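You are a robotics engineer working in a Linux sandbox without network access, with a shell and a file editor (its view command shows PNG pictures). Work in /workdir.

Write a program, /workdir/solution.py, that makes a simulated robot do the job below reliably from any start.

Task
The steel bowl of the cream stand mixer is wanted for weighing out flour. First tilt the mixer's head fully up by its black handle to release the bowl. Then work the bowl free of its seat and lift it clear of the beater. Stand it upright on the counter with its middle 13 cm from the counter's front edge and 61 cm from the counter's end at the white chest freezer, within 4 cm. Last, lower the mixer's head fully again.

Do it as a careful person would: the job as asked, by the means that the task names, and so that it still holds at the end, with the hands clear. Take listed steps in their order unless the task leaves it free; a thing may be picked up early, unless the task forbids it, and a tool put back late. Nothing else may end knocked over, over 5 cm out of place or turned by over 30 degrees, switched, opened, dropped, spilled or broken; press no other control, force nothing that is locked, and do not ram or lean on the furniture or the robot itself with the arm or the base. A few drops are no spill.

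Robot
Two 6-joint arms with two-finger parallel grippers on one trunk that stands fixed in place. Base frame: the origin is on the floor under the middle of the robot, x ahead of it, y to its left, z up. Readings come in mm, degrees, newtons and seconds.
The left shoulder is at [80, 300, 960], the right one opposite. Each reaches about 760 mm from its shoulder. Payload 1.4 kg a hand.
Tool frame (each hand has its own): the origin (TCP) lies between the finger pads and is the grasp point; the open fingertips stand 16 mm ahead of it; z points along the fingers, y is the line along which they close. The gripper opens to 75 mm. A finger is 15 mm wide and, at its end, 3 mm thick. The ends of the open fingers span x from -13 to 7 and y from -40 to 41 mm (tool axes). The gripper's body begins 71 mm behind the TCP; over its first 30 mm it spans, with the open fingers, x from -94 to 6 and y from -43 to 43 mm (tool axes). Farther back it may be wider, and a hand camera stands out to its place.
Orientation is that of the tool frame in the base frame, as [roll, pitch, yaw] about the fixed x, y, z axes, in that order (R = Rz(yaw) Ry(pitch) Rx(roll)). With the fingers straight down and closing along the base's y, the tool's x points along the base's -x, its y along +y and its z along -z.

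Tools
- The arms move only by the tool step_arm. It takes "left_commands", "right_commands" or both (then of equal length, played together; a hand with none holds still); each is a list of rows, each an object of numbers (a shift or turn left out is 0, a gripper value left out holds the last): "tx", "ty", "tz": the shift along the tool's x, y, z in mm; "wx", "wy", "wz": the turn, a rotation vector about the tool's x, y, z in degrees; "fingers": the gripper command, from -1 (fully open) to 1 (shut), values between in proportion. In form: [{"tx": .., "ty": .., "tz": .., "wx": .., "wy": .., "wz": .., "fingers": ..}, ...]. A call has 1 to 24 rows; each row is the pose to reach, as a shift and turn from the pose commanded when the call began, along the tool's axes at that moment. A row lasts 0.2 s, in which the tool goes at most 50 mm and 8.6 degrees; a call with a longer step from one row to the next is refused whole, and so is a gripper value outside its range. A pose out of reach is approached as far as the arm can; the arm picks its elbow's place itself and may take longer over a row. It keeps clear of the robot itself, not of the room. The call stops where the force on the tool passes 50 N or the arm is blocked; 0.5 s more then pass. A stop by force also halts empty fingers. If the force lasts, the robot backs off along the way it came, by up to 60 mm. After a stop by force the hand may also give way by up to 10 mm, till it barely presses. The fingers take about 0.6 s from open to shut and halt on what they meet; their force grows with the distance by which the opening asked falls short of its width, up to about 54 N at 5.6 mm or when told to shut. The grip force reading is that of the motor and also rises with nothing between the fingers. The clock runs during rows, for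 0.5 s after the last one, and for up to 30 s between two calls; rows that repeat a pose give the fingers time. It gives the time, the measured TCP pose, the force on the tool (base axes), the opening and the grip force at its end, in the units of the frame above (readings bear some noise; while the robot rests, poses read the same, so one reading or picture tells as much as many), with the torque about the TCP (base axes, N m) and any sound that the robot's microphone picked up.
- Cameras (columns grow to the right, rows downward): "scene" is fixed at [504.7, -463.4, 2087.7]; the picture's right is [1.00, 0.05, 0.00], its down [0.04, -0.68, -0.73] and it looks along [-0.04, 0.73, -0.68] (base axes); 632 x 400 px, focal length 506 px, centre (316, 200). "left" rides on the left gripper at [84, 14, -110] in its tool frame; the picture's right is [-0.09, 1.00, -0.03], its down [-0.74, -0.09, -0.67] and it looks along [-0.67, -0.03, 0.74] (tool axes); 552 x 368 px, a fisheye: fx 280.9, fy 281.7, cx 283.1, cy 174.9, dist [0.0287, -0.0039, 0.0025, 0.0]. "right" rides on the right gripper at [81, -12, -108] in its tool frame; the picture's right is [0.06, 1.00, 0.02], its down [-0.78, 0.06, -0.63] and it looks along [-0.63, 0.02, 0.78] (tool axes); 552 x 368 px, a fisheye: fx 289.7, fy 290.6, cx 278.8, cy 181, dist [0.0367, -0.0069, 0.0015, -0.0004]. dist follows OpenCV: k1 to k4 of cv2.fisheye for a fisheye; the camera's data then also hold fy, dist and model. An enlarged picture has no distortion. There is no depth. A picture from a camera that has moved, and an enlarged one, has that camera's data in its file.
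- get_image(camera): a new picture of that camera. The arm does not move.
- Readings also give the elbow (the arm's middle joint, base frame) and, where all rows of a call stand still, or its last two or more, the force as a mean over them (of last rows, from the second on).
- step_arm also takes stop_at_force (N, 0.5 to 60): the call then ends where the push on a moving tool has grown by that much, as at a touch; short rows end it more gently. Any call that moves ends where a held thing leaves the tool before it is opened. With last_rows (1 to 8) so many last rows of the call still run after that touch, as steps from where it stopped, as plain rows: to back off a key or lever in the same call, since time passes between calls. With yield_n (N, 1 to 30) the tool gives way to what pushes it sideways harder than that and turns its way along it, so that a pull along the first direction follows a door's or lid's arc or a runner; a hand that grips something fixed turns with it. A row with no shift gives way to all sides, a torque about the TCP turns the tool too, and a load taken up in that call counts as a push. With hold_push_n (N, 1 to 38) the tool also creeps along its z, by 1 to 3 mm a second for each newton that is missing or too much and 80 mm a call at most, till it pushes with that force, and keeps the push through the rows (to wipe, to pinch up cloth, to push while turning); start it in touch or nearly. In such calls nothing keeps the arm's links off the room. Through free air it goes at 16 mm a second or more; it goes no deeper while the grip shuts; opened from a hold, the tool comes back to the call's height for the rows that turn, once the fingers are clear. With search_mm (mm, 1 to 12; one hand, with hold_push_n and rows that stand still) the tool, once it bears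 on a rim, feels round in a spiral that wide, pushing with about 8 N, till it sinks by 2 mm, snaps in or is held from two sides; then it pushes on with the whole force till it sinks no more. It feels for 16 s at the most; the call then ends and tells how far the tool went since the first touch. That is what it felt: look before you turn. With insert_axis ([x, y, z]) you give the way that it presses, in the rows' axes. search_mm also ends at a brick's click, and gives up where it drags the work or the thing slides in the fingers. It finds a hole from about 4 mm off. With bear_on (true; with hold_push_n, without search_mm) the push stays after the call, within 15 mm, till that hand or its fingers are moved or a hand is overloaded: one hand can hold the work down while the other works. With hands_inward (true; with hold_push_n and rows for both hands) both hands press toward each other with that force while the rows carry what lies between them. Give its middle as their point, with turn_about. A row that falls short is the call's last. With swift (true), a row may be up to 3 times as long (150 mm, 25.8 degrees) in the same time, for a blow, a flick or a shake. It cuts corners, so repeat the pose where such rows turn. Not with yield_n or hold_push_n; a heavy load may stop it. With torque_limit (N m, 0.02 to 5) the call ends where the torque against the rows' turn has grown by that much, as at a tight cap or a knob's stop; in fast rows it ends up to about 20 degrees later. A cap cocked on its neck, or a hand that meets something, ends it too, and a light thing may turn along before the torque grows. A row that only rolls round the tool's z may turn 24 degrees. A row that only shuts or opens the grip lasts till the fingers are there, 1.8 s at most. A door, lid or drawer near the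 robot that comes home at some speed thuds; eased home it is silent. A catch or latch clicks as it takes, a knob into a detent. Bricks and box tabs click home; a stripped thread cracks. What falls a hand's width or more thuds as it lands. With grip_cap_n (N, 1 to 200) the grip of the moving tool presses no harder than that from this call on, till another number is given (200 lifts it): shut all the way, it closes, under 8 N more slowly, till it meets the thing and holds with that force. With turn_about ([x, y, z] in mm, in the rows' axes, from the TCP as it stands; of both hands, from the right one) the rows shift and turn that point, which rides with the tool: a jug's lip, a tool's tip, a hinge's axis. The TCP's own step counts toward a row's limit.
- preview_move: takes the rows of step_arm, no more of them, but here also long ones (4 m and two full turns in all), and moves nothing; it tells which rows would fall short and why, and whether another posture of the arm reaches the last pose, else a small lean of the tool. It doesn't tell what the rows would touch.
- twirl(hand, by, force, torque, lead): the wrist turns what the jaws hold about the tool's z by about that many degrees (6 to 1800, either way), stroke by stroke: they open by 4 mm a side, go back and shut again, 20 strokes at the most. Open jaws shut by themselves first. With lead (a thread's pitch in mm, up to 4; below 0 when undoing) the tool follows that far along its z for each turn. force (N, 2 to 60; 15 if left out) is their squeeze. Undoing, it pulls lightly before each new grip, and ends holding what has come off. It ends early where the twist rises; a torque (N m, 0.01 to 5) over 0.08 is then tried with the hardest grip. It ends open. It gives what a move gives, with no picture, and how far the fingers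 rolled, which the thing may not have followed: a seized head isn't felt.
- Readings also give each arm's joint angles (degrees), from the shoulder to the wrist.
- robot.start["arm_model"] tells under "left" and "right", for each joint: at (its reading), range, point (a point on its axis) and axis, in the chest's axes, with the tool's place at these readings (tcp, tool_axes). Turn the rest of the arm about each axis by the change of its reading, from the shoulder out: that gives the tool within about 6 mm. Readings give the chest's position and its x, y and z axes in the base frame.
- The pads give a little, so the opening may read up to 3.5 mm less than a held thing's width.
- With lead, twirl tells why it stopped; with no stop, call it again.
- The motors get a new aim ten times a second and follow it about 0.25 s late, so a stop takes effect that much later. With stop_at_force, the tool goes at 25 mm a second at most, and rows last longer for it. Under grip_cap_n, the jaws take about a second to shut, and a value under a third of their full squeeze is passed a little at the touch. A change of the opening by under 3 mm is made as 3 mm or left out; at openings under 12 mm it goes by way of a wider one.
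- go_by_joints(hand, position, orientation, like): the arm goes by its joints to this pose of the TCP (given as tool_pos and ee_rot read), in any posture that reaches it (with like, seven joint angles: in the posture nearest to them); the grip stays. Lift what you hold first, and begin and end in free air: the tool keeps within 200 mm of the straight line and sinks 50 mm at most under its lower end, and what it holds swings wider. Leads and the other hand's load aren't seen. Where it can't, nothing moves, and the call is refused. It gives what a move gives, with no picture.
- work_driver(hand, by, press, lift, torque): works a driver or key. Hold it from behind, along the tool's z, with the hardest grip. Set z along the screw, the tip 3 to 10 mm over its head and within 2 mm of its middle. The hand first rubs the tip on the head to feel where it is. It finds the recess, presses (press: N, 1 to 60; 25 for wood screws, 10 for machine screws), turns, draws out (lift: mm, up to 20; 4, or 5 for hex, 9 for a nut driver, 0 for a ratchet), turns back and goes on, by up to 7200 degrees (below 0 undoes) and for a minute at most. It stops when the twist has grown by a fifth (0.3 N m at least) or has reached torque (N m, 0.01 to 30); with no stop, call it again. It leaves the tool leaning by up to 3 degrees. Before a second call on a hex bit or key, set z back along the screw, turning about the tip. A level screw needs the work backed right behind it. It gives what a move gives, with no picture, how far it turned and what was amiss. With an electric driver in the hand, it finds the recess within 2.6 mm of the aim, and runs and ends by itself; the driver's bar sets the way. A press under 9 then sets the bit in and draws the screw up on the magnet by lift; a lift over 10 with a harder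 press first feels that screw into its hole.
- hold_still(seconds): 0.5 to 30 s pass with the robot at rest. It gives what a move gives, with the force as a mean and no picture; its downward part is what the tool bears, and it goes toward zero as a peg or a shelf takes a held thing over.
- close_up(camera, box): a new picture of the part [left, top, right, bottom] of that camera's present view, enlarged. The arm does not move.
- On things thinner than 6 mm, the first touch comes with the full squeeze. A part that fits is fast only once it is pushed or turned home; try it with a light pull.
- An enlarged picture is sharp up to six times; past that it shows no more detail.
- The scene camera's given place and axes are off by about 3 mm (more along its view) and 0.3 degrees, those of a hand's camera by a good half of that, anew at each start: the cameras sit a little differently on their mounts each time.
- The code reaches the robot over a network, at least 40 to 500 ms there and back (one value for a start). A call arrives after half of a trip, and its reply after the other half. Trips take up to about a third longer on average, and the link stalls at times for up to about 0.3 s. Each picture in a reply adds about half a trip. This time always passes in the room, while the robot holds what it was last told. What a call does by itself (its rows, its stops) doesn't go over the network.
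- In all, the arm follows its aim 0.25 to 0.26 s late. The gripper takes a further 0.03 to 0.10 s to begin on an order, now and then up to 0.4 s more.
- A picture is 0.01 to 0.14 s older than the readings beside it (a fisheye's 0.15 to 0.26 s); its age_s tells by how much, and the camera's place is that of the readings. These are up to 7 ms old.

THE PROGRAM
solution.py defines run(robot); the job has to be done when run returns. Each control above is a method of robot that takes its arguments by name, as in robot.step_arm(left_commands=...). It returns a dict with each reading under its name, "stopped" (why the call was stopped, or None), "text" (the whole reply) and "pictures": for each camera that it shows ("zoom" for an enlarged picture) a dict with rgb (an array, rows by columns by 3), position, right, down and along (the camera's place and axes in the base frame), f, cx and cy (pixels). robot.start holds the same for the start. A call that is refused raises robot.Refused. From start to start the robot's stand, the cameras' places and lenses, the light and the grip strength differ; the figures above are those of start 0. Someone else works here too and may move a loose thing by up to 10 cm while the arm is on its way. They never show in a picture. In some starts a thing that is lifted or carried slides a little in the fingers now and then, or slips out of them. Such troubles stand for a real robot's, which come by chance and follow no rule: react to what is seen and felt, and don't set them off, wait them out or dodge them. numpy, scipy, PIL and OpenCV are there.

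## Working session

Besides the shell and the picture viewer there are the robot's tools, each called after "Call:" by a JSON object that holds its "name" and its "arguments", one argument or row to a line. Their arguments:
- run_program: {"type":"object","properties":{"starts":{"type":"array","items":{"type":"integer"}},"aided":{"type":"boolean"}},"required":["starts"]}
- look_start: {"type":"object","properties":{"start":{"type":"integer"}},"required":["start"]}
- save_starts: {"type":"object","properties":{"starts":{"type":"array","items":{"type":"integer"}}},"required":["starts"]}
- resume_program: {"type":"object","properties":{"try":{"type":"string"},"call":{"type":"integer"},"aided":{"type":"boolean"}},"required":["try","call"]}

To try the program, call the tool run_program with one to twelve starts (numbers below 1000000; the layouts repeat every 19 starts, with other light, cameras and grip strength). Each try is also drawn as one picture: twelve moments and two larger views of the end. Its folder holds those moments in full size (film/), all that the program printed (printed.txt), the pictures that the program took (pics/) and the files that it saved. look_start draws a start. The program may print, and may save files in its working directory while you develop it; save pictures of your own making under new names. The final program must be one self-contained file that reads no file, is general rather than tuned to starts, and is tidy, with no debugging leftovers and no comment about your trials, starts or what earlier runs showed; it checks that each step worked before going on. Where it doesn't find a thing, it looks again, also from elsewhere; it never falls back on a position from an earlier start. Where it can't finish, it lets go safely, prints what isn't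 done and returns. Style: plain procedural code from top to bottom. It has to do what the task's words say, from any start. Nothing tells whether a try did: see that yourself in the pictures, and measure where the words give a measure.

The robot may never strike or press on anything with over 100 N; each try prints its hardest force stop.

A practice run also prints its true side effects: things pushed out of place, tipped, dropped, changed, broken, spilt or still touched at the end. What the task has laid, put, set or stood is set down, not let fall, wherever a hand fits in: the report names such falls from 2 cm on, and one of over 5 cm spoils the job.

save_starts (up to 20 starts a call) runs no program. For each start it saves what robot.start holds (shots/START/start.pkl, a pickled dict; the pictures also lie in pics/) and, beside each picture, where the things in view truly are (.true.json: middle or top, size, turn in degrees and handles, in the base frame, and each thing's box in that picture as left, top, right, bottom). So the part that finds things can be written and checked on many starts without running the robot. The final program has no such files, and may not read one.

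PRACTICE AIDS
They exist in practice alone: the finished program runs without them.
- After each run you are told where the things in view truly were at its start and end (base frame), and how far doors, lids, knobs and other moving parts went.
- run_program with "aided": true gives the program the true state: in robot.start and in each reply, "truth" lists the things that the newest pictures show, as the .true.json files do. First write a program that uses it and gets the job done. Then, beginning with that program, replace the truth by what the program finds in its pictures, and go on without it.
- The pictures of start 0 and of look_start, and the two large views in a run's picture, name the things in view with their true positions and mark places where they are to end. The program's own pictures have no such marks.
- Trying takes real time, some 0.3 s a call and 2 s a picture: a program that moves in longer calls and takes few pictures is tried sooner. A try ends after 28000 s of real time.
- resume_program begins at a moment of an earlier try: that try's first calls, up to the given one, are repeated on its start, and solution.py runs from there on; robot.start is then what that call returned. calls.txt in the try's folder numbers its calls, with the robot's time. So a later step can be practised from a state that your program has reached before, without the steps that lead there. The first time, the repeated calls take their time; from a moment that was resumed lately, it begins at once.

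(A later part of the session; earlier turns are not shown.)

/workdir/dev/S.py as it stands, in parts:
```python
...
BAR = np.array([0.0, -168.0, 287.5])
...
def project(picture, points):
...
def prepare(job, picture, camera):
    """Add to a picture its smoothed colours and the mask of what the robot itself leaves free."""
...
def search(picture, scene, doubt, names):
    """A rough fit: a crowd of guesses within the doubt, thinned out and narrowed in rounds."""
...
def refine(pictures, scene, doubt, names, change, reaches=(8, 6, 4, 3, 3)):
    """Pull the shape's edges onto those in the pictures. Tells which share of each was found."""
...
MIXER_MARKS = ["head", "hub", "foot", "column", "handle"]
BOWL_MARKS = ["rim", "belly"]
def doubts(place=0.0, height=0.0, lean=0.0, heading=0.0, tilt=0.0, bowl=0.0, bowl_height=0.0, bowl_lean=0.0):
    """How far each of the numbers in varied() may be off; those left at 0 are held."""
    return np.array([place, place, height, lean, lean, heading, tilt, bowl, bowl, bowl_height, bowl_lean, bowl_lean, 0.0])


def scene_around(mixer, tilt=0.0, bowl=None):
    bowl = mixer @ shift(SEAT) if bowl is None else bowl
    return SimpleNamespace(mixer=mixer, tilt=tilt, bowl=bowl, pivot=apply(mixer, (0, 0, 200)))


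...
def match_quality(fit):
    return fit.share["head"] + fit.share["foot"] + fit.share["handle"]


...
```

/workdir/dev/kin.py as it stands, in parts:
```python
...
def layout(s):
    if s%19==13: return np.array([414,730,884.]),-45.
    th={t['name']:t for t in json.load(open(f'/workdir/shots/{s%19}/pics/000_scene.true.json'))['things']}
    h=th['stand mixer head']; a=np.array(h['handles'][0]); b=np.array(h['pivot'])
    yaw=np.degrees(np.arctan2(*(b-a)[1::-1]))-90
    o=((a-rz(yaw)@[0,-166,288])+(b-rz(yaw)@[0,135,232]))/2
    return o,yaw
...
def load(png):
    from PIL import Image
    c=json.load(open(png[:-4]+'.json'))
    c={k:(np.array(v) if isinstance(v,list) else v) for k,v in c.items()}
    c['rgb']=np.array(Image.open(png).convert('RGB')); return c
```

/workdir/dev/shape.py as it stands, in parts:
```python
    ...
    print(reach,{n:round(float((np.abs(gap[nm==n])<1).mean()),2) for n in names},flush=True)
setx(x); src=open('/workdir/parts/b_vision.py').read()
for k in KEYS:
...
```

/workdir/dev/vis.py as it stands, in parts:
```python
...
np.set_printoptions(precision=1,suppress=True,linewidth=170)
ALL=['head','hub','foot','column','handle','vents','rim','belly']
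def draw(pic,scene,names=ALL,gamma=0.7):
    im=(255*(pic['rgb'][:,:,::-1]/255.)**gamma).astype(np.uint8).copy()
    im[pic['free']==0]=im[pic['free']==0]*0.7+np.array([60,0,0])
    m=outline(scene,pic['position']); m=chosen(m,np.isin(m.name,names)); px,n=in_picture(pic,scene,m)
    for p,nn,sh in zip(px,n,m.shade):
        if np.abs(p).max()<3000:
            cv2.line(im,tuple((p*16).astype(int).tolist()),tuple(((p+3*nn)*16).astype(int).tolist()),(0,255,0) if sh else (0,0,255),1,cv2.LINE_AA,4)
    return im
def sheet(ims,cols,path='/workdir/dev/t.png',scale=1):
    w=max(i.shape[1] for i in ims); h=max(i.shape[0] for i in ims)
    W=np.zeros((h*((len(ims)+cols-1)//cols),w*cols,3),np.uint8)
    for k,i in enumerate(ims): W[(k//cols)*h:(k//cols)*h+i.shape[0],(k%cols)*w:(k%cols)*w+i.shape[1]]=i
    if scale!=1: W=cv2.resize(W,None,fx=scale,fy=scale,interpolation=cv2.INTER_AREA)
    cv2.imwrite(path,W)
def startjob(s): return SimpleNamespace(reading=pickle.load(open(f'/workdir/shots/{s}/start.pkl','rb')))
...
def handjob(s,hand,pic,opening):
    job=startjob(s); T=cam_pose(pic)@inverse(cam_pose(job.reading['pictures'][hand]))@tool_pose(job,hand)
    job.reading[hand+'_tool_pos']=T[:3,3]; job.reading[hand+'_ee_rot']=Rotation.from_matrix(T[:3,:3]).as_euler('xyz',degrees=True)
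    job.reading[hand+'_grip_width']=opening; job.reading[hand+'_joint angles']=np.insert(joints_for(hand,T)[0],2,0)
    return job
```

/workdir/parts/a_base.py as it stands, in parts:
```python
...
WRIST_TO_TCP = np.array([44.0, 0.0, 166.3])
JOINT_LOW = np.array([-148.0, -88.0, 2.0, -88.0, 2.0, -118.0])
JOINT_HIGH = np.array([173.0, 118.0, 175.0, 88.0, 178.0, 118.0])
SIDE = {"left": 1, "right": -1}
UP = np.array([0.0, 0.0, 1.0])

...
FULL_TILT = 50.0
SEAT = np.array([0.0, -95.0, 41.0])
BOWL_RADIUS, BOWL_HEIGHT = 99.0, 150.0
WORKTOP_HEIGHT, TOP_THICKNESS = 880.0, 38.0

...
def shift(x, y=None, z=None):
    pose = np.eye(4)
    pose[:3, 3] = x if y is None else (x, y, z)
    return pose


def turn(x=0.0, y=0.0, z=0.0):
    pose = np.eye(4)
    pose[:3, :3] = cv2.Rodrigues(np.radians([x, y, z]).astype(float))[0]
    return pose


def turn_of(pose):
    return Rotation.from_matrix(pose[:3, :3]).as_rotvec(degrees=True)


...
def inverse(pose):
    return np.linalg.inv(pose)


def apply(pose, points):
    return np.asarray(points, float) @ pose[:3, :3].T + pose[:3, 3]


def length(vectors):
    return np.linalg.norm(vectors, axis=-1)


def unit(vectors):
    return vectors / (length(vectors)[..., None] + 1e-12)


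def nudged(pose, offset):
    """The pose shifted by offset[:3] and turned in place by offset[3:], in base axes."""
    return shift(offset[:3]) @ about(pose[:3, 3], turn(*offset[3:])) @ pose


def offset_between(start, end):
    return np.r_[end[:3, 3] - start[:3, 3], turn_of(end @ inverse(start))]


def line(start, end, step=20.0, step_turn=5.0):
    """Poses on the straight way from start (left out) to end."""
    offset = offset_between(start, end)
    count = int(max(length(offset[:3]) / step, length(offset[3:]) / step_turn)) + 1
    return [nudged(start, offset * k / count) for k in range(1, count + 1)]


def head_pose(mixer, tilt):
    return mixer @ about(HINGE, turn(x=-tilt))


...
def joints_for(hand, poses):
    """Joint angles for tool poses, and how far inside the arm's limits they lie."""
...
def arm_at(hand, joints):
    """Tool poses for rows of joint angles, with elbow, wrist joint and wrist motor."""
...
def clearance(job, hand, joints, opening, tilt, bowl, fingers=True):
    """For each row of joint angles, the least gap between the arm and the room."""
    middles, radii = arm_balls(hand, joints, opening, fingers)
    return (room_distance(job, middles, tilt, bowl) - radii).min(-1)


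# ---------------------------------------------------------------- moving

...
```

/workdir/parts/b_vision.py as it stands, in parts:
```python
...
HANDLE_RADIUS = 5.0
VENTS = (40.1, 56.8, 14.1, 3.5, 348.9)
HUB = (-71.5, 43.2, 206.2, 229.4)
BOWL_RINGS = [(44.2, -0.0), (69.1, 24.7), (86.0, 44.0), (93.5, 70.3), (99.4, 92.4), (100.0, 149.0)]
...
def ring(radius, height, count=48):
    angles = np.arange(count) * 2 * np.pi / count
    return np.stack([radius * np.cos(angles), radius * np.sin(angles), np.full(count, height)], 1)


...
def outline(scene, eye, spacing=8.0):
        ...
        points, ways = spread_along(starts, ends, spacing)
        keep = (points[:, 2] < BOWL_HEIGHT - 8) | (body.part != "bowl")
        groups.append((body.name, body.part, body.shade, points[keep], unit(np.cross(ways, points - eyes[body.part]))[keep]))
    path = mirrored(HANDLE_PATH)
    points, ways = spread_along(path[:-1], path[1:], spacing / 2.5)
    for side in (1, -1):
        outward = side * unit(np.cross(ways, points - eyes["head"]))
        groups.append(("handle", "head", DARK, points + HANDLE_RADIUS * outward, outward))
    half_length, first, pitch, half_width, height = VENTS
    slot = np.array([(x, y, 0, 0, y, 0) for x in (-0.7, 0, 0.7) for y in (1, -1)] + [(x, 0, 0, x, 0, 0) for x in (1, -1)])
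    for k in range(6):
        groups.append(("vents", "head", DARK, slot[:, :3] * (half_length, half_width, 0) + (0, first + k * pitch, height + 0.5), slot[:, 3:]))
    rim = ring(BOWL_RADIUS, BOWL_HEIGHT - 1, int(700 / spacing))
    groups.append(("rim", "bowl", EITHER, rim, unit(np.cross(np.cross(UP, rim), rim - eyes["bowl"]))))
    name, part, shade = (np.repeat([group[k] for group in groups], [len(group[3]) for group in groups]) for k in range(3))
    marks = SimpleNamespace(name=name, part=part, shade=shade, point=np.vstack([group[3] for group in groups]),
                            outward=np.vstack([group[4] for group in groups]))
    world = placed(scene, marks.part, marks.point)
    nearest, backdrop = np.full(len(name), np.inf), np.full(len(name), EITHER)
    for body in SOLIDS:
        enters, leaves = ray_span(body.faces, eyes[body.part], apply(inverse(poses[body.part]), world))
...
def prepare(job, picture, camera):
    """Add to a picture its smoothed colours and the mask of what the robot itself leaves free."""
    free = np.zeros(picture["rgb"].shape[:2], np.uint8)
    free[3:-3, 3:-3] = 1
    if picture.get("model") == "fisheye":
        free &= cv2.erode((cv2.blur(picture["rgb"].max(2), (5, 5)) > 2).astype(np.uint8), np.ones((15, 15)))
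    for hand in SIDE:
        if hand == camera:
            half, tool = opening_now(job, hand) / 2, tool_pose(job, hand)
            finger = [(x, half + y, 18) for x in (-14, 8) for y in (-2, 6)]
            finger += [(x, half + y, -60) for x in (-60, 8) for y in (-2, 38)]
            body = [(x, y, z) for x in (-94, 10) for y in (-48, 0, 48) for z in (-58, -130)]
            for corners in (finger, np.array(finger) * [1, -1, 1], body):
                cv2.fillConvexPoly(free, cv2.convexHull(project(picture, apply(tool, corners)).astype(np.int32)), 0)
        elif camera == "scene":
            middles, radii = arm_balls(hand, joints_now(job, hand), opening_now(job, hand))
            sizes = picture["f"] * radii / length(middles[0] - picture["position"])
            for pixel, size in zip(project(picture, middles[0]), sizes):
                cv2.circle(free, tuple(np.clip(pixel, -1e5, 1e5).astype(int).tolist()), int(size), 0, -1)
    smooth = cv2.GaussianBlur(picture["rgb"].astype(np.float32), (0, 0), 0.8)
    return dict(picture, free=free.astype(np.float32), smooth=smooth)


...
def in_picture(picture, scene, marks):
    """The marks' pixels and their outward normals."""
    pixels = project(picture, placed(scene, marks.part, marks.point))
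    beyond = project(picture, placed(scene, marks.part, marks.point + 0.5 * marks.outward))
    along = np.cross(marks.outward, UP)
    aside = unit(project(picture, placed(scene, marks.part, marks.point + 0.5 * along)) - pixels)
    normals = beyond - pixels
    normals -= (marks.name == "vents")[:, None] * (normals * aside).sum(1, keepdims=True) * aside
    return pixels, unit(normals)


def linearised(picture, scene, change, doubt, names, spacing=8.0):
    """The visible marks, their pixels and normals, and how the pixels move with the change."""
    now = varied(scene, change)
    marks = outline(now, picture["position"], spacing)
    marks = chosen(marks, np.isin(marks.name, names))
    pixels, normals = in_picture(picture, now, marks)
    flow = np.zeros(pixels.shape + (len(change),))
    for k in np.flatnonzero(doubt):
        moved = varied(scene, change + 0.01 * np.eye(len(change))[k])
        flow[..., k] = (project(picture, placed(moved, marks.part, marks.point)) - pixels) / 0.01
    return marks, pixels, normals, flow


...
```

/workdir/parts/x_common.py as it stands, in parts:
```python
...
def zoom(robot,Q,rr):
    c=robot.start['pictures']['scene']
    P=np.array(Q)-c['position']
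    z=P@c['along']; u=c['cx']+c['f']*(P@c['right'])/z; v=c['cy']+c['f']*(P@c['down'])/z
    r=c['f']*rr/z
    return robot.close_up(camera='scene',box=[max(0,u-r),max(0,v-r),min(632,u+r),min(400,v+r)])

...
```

```bash
cd /workdir && python - <<'EOF'
p='/workdir/parts/a_base.py'
s=open(p).read()
i=s.index('# ---------------------------------------------------------------- moving')
s=s[:i]+'''def bend_under(hand, joints, point, force):
    """How far a force at a point of the tool turns the soft joints, and how far the point yields."""
    poses = arm_at(hand, joints + np.vstack([np.zeros(6), 0.01 * np.eye(6)]))[0]
    places = poses[:, :3, :3] @ point + poses[:, :3, 3]
    levers = (places[1:] - places[0]) / np.radians(0.01)
    bend = levers @ force / (1000 * STIFFNESS)
    return np.degrees(bend), bend @ levers


# ---------------------------------------------------------------- moving

def read_pose(job, hand):
    pose = shift(job.reading[hand + "_tool_pos"])
    pose[:3, :3] = Rotation.from_euler("xyz", job.reading[hand + "_ee_rot"], degrees=True).as_matrix()
    return pose


def tool_pose(job, hand):
    """Where the tool is: its reading, less the error that its camera last showed."""
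    return nudged(read_pose(job, hand), -job.error[hand])


def joints_now(job, hand):
    return np.delete(job.reading[hand + "_joint angles"], 2)


def opening_now(job, hand):
    return job.reading[hand + "_grip_width"]


def aim_for(job, hand, pose, force=NOTHING, point=NOTHING):
    """What to command so that the tool rests at the pose while it exerts the force at the point."""
    joints = joints_for(hand, nudged(pose, job.error[hand]))[0]
    joints = joints + job.droop[hand] + bend_under(hand, joints, point, force)[0]
    return arm_at(hand, np.clip(joints, JOINT_LOW, JOINT_HIGH))[0][0]


def command(job, hand, aims, opening=None, **options):
    """Send the hand through the aims, about one row each. False if the robot stopped it."""
    aims = [pose for a, b in zip([job.aim[hand]] + aims, aims) for pose in line(a, b, 45, 8)]
    for first in range(0, len(aims), 24):
        rows, part = [], aims[first:first + 24]
        for pose in part:
            step = inverse(job.aim[hand]) @ pose
            row = dict(zip(("tx", "ty", "tz", "wx", "wy", "wz"), np.r_[step[:3, 3], turn_of(step)].tolist()))
            if opening is not None:
                row["fingers"] = float(1 - opening / 37.5)
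            rows.append(row)
        job.reading = job.robot.step_arm(**{hand + "_commands": rows}, **options)
        if job.reading["stopped"]:
            job.aim[hand] = read_pose(job, hand)
            return False
        job.aim[hand] = part[-1]
    return True


def settle(job, hand, target, force=NOTHING, point=NOTHING, within=2.0):
    """In free air, learn how far the joints hang behind their command until the tool is on target."""
    for _ in range(3):
        miss = offset_between(tool_pose(job, hand), target)
        if max(length(miss[:3]), length(miss[3:])) < within:
            break
        wanted, reached = joints_for(hand, [nudged(target, job.error[hand]), read_pose(job, hand)])[0]
        job.droop[hand] = np.clip(job.droop[hand] + wanted - reached, -MOST_DROOP, MOST_DROOP)
        if not command(job, hand, [aim_for(job, hand, target, force, point)] * 2):
            return False
    return length(offset_between(tool_pose(job, hand), target)[:3]) < within + 6


def go_straight(job, hand, target, step=10.0, opening=None):
    """Take the empty hand along a straight line."""
    return command(job, hand, [aim_for(job, hand, pose) for pose in line(tool_pose(job, hand), target, step)], opening)


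def joint_way(stops):
    way = [stops[0]]
    for start, end in zip(stops, stops[1:]):
        way += list(np.linspace(start, end, int(np.abs(end - start).sum() / 6) + 2)[1:])
    return np.array(way)


def travel(job, hand, target, opening):
    """Take the empty hand through free air to the target, round whatever is in the way."""
    start, end = joints_now(job, hand), joints_for(hand, nudged(target, job.error[hand]))[0]
    widest = max(opening, opening_now(job, hand))
    wanted = min(40, clearance(job, hand, [start, end], widest, job.tilt, job.bowl).min() - 1)
    chance = np.random.default_rng(0)
    best_cost, best = np.inf, None
    for spread in np.linspace(0, 40, 250):
        vias = [np.clip(start + (end - start) * k / 3 + chance.normal(0, spread, 6), JOINT_LOW + 3, JOINT_HIGH - 3)
                for k in (1, 2)]
        way = joint_way([start, *vias, end])
        lack = max(0, wanted - clearance(job, hand, way, widest, job.tilt, job.bowl).min())
        cost = length(np.diff(way, axis=0)).sum() + 20 * lack
        if cost < best_cost and lack < max(wanted - 10, 3):
            best_cost, best = cost, way
        if lack == 0:
            break
    if best is None:
        raise RuntimeError("the arm finds no free way")
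    aims = list(arm_at(hand, best)[0])
    job.droop[hand] = np.zeros(6)
    if not command(job, hand, aims + aims[-1:], opening):
        raise RuntimeError("the arm was stopped on its way: " + job.reading["stopped"])
'''
s=s.replace('JOINT_LOW = np.array([-148.0, -88.0, 2.0,','JOINT_LOW = np.array([-148.0, -88.0, 18.0,')
s=s.replace('''SIDE = {"left": 1, "right": -1}
UP = np.array([0.0, 0.0, 1.0])''','''STIFFNESS = np.array([80.0, 80.0, 80.0, 12.0, 10.0, 10.0])
MOST_DROOP = np.array([4.0, 6.0, 6.0, 10.0, 10.0, 10.0])
SIDE = {"left": 1, "right": -1}
UP, NOTHING = np.array([0.0, 0.0, 1.0]), np.zeros(3)''')
open(p,'w').write(s)
EOF
sed -i 's/half, tool = opening_now(job, hand) \/ 2, tool_pose(job, hand)/half, tool = opening_now(job, hand) \/ 2, read_pose(job, hand)/' parts/b_vision.py
sed -i 's/@tool_pose(job,hand)/@read_pose(job,hand)/' dev/vis.py
cd dev && cat > t12.py <<'EOF'
from vis import *
L=pickle.load(open('../runs/005_start1/log.pkl','rb'))
np.set_printoptions(precision=2)
for tag,hand,aim,r in L:
    job=SimpleNamespace(reading=r); T=read_pose(job,hand); q=joints_for(hand,T)[0]; qa=joints_for(hand,aim)[0]
    P=arm_at(hand,q+np.vstack([np.zeros(6),.01*np.eye(6)]))[0]
    J=np.array([offset_between(P[0],p) for p in P[1:]])/np.radians(.01)*np.r_[[1e-3]*3,[np.pi/180]*3]
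    tau=J@np.r_[r[hand+'_ft_force'],r[hand+'_ft_torque']]
    b={t['name']:t for t in r['truth']}['mixer bowl']; B=shift(b['centre'])@turn(z=b['yaw'])@shift(-18.5,0,0)
    print(tag,'dq',qa-q,'tau',tau,'q-qread',q-joints_now(job,hand))
print(bend_under(hand,q,apply(inverse(T),B[:3,3]),UP*8))
EOF
python t12.py
```

```text
pre dq [ 0.2   1.03  1.02 -1.51  0.65  0.11] tau [-0.24 -0.53 -0.42 -0.01 -0.03  0.03] q-qread [ 0.01 -0.02 -0.06  0.01  0.    0.04]
at dq [ 0.06  1.42  0.83 -1.74  0.51  0.55] tau [-0.1  -0.86 -0.84 -0.28 -0.11 -0.01] q-qread [-0.06  0.04 -0.1   0.14 -0.1  -0.05]
shut dq [-0.09  1.4   0.6  -1.54  0.06 -0.21] tau [-0.06 -0.5  -0.54 -0.29 -0.1   0.05] q-qread [-0.01 -0.05  0.03 -0.06  0.05  0.11]
up8 dq [-0.04  1.29 -0.65 -0.83  0.17 -0.12] tau [ 0.34  1.29  2.41  1.27 -0.14  0.15] q-qread [ 0.04  0.05 -0.02  0.04  0.04 -0.08]
up16 dq [-0.01  0.86 -0.89 -1.36  0.21 -0.16] tau [ 0.41  0.99  1.94  1.05 -0.19  0.17] q-qread [ 0.01  0.02 -0.04  0.1   0.   -0.04]
up24 dq [-0.02  0.6  -0.98 -2.7   0.31 -0.19] tau [ 0.43  1.22  2.48  1.42 -0.24  0.26] q-qread [ 0.02  0.07 -0.17  0.16 -0.   -0.01]
up32 dq [-0.02  0.46 -1.54 -3.24  0.28 -0.45] tau [ 0.37  2.2   3.28  1.69 -0.16  0.23] q-qread [ 0.02 -0.04  0.01 -0.06  0.03  0.05]
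up40 dq [ 0.03  0.26 -1.86 -4.22  0.36 -0.68] tau [ 0.34  2.37  3.16  1.52 -0.11  0.2 ] q-qread [-0.03  0.07 -0.02  0.05 -0.04 -0.02]
up48 dq [ 0.01 -0.02 -2.08 -5.12  0.3  -1.  ] tau [ 0.56  2.85  4.06  2.13 -0.14  0.33] q-qread [-0.01  0.02 -0.03  0.01  0.02 -0.  ]
up56 dq [ 0.   -0.26 -2.22 -5.82  0.35 -1.38] tau [ 0.83  3.2   4.17  2.09 -0.28  0.43] q-qread [ 0.   -0.01  0.02 -0.03  0.06 -0.02]
up64 dq [-0.04 -0.37 -2.02 -5.75  0.26 -1.46] tau [ 0.46  2.87  3.92  2.06 -0.19  0.37] q-qread [ 0.04 -0.02  0.04  0.    0.15  0.06]
up72 dq [ 0.05 -0.46 -1.93 -5.83  0.42 -1.37] tau [ 0.46  2.93  3.86  1.98 -0.17  0.36] q-qread [ 0.05  0.03 -0.01  0.09 -0.01 -0.03]
up80 dq [ 0.07 -0.54 -1.76 -5.92  0.43 -1.35] tau [ 0.28  3.42  4.31  2.17 -0.04  0.37] q-qread [ 0.03  0.02 -0.14  0.12 -0.02 -0.05]
(array([ 0.  , -2.44, -2.29, -5.94,  0.69, -2.8 ]), array([37.17, -7.1 , 53.27]))
```

```bash
cd /workdir/dev && cat > t13.py <<'EOF'
from vis import *
import time
rng=np.random.default_rng(1)
for s in (0,3,4,7,10,14,17,18):
    d=f'../runs/006_start{s}'; M,B=pickle.load(open(d+'/true.pkl','rb')); job=startjob(s)
    pics=[prepare(job,kin.load(p),'scene') for p in sorted(glob.glob(d+'/pics/*zoom.png'))]
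    out=[]
    for trial in range(2):
        M0=nudged(M,rng.normal(0,1,6)*[12,12,6,0,0,2.5]); sc=scene_around(M0); db=doubts(20,15,.3,4,1,12)
        t=time.time(); c=search(pics[0],sc,db,MIXER_MARKS+BOWL_MARKS); f=refine(pics[:1],sc,db,MIXER_MARKS+BOWL_MARKS,c); t=time.time()-t
        g=refine(pics[:1],sc,db,ALL,f.change,(3,3,2))
        e=lambda f:f'{(apply(f.mixer,BAR)-apply(M,BAR))} {offset_between(M,f.mixer)[5]:.1f} t{f.tilt:.1f} b{(inverse(f.mixer)@f.bowl-inverse(M)@B)[:2,3]}'
        print(s,e(f),f'q{match_quality(f):.2f} |',e(g),f'{t:.1f}s')
EOF
python t13.py
```

```text
0 [0.3 7.4 3.7] 0.3 t0.2 b[-0.7  0.4] q2.32 | [0.1 8.3 2.4] 0.2 t0.2 b[-0.8  0.6] 0.3s
0 [0.3 7.4 3.8] 0.3 t0.1 b[-0.6  0.4] q2.34 | [0.1 8.2 2.5] 0.2 t0.2 b[-0.8  0.7] 0.3s
3 [ 2.8 -0.2  4.8] 0.2 t0.3 b[-0.2  1.8] q2.66 | [ 3.3 -0.1  4.1] 0.1 t0.3 b[-0.3  1.9] 0.3s
3 [ 2.8 -0.2  4.9] 0.2 t0.3 b[-0.2  1.8] q2.66 | [ 3.1 -0.1  4.2] 0.1 t0.3 b[-0.3  2.1] 0.3s
4 [-0.1  5.8 -0.9] -0.2 t0.5 b[1.9 1.9] q2.30 | [ 0.   5.7 -0.7] -0.1 t0.4 b[1.8 1.7] 0.2s
4 [ 0.4  5.6 -1.3] -0.1 t0.5 b[1.7 1.6] q2.32 | [ 0.6  5.6 -1. ] -0.0 t0.4 b[1.5 1.4] 0.2s
7 [ 3.8 -5.9 -4.8] 0.3 t0.1 b[-0.3  0.2] q2.80 | [ 3.5 -4.6 -4.2] 0.2 t0.2 b[0.4 0.5] 0.2s
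7 [ 3.8 -5.9 -4.8] 0.3 t0.0 b[-0.3  0.2] q2.80 | [ 3.5 -4.6 -4.2] 0.2 t0.2 b[0.4 0.4] 0.2s
10 [ 8.8 -7.  -0.3] -0.1 t0.1 b[-1.3 -0.3] q1.92 | [ 9.2 -6.7 -0.8] -0.2 t0.1 b[-1.1 -0.3] 0.3s
10 [ 8.7 -7.1  0. ] -0.1 t0.1 b[-1.3 -0.3] q1.91 | [ 9.1 -6.7 -0.6] -0.2 t0.1 b[-1.  -0.3] 0.2s
14 [ 4.1  4.6 -0.9] -0.1 t0.3 b[1.9 0.4] q2.65 | [ 4.3  4.6 -1.1] -0.1 t0.3 b[1.9 0.3] 0.2s
14 [ 4.3  4.7 -1. ] -0.1 t0.3 b[1.8 0.4] q2.66 | [ 4.5  4.7 -1.2] -0.1 t0.3 b[1.9 0.3] 0.2s
17 [1.1 0.  2.5] 0.5 t0.2 b[0.  1.3] q2.30 | [1.  0.7 1.8] 0.4 t0.3 b[-0.1  1.5] 0.2s
17 [ 1.1 -0.5  2.9] 0.5 t0.3 b[-0.1  1.4] q2.30 | [1.  0.2 2.1] 0.4 t0.3 b[-0.3  1.7] 0.2s
18 [ -3.2  -3.  -10.6] -0.4 t0.4 b[1.8 0. ] q2.62 | [ -3.4  -2.4 -10.3] -0.3 t0.4 b[2.2 0. ] 0.2s
18 [ -3.3  -2.6 -10.5] -0.4 t0.5 b[2.  0.2] q2.62 | [ -3.6  -1.7 -10.2] -0.4 t0.5 b[2.6 0.3] 0.2s
```

```bash
cd /workdir && python - <<'EOF'
p='/workdir/parts/b_vision.py'
s=open(p).read()
i=s.index('    half_length, first, pitch, half_width, height = VENTS'); j=s.index('    rim = ring(BOWL_RADIUS, BOWL_HEIGHT - 1')
s=s[:i]+s[j:]
s=s.replace('VENTS = (40.1, 56.8, 14.1, 3.5, 348.9)\n','')
i=s.index('    along = np.cross(marks.outward, UP)'); j=s.index('def linearised')
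s=s[:i]+'    return pixels, unit(beyond - pixels)\n\n\n'+s[j:]
s+='''

def track(picture, scene, doubt, names):
    return refine([picture], scene, doubt, names, search(picture, scene, doubt, names))
'''
open(p,'w').write(s)
EOF
sed -i "s/'handle','vents',/'handle',/" dev/vis.py
cat > parts/f_head.py <<'EOF'


# ---------------------------------------------------------------- tilting the head

def bar_grip(job, plan, tilt, out=0.0):
    """The tool with its pads above and below the handle's bar, which can turn between them."""
    pitch = np.interp(tilt, (0, FULL_TILT), plan.pitches)
    pose = job.mixer @ turn(x=-pitch) @ turn(z=plan.slant) @ turn(x=-90) @ turn(z=plan.roll)
    pose[:3, 3] = apply(head_pose(job.mixer, tilt), BAR - (0, out, 0))
    return pose


def plan_handle_grip(job):
    """The hand and the grip that follow the handle's whole arc with the most to spare."""
    plans, tilts = [], (0, FULL_TILT / 2, FULL_TILT)
    for hand, roll, slant, low, high in itertools.product(SIDE, (0, 180), range(-50, 51, 10), (0, 15), range(-30, 11, 4)):
        plan = SimpleNamespace(hand=hand, roll=roll, slant=slant, pitches=(low, high))
        grips = np.array([bar_grip(job, plan, tilt) for tilt in tilts])
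        joints, margin = joints_for(hand, np.stack([grips, grips @ shift(0, 0, -STAND_OFF)], 1))
        if margin.min() > 0:
            gap = min(clearance(job, hand, rows, 12, tilt, job.bowl, False).min() for rows, tilt in zip(joints, tilts))
            plan.worth = 6 * np.sqrt(min(margin.min(), 30)) + min(gap, 10) + 0.3 * high - 0.003 * slant ** 2
            plan.info = margin.round().tolist(), round(gap)
            plans.append(plan)
    if not plans:
        raise RuntimeError("the handle is out of reach")
    return max(plans, key=lambda plan: plan.worth)
EOF
sed -i 's/^WORKTOP_HEIGHT, TOP_THICKNESS = 880.0, 38.0/&\n\n# The job.\nFROM_FRONT, FROM_END = 130.0, 610.0\nSTAND_OFF = 70.0/' parts/a_base.py
cd dev && cat > t14.py <<'EOF'
from vis import *
import time
for s in range(19):
    o,yaw=kin.layout(s); M=shift(o)@turn(z=yaw); job=SimpleNamespace(mixer=M,bowl=M@shift(SEAT),tilt=0)
    t=time.time(); p=plan_handle_grip(job); print(s,p.hand,p.roll,p.slant,p.pitches,p.info,joints_for(p.hand,bar_grip(job,p,50))[0].round(),f'{time.time()-t:.1f}')
EOF
python t14.py
```

```text
0 left 0 0 (0, -14) ([[28.0, 28.0], [31.0, 32.0], [32.0, 34.0]], 10) [-24.  22.  54.  -1. 108.  85.] 0.4
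1 left 0 0 (0, -10) ([[28.0, 28.0], [29.0, 30.0], [30.0, 31.0]], 14) [ 12.  19.  54.   6. 102.  88.] 0.5
2 left 0 -10 (0, -14) ([[28.0, 28.0], [34.0, 35.0], [27.0, 38.0]], 9) [ -4.  25.  51.  -1. 113.  81.] 0.4
3 right 180 -10 (0, -18) ([[28.0, 28.0], [31.0, 32.0], [28.0, 33.0]], 7) [  7.  26.  52.  -7. 111.  86.] 0.4
4 left 0 0 (0, -14) ([[28.0, 28.0], [33.0, 35.0], [23.0, 37.0]], 10) [-21.  25.  48.   1. 116.  83.] 0.4
5 left 0 0 (0, -14) ([[28.0, 28.0], [30.0, 31.0], [31.0, 32.0]], 10) [ 14.  22.  54.  -1. 103.  87.] 0.4
6 left 0 0 (0, -14) ([[28.0, 28.0], [30.0, 31.0], [25.0, 32.0]], 10) [ 17.  25.  50.   1. 104.  87.] 0.4
7 left 180 0 (0, -14) ([[28.0, 28.0], [31.0, 31.0], [21.0, 32.0]], 10) [-14.  25.  47.   3.  75. -86.] 0.4
8 left 0 0 (0, -14) ([[28.0, 28.0], [33.0, 34.0], [22.0, 36.0]], 10) [ 19.  27.  48.  -0. 115.  83.] 0.4
9 left 0 0 (0, -10) ([[28.0, 28.0], [31.0, 32.0], [27.0, 34.0]], 14) [ 23.  23.  51.   5. 115.  85.] 0.4
10 right 180 0 (0, -14) ([[28.0, 28.0], [33.0, 34.0], [22.0, 36.0]], 10) [-17.  25.  47.   2. 115.  83.] 0.4
11 right 180 0 (0, -14) ([[28.0, 28.0], [33.0, 34.0], [31.0, 36.0]], 10) [-17.  21.  54.  -0. 114.  84.] 0.4
12 left 0 0 (0, -6) ([[28.0, 28.0], [29.0, 29.0], [29.0, 29.0]], 18) [ 11.  17.  53.  14. 100.  89.] 0.6
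13 left 180 0 (0, -6) ([[28.0, 28.0], [28.0, 28.0], [28.0, 28.0]], 18) [-47.  16.  53.  15.  89. -90.] 0.6
14 left 180 0 (0, -2) ([[28.0, 28.0], [28.0, 28.0], [28.0, 28.0]], 22) [-53.  10.  55.  23.  81. -90.] 0.6
15 left 0 10 (0, -14) ([[28.0, 28.0], [30.0, 31.0], [29.0, 32.0]], 11) [-34.  22.  53.   1. 110.  87.] 0.5
16 right 180 0 (0, -14) ([[28.0, 28.0], [32.0, 33.0], [32.0, 34.0]], 10) [-22.  20.  54.   0. 110.  85.] 0.4
17 left 0 0 (0, -14) ([[28.0, 28.0], [34.0, 36.0], [34.0, 38.0]], 10) [-13.  21.  56.  -3. 120.  82.] 0.4
18 right 180 0 (0, -14) ([[28.0, 28.0], [33.0, 35.0], [25.0, 37.0]], 10) [ 22.  26.  49.  -1. 117.  83.] 0.4
```

```bash
cd /workdir/dev && cat > t15.py <<'EOF'
from vis import *
ims=[]
PATH=np.array([(100,0,138),(122,0,138),(131,0,128),(131,0,75),(122,0,65),(93,0,65)],float)
for s in (0,3,10,17):
    d=f'../runs/006_start{s}'; M,B=pickle.load(open(d+'/true.pkl','rb')); job=startjob(s)
    pics=[prepare(job,kin.load(p),'scene') for p in sorted(glob.glob(d+'/pics/*zoom.png'))]
    f=track(pics[3],scene_around(M,0,B),doubts(8,8,.1,.1),ALL)
    im=draw(pics[3],f,['rim'])
    for p in project(pics[3],apply(f.bowl,PATH)): cv2.circle(im,tuple(p.round().astype(int).tolist()),2,(0,255,0),-1)
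    ims.append(im)
sheet(ims,2)
EOF
python t15.py
```

```text
(no output)
```

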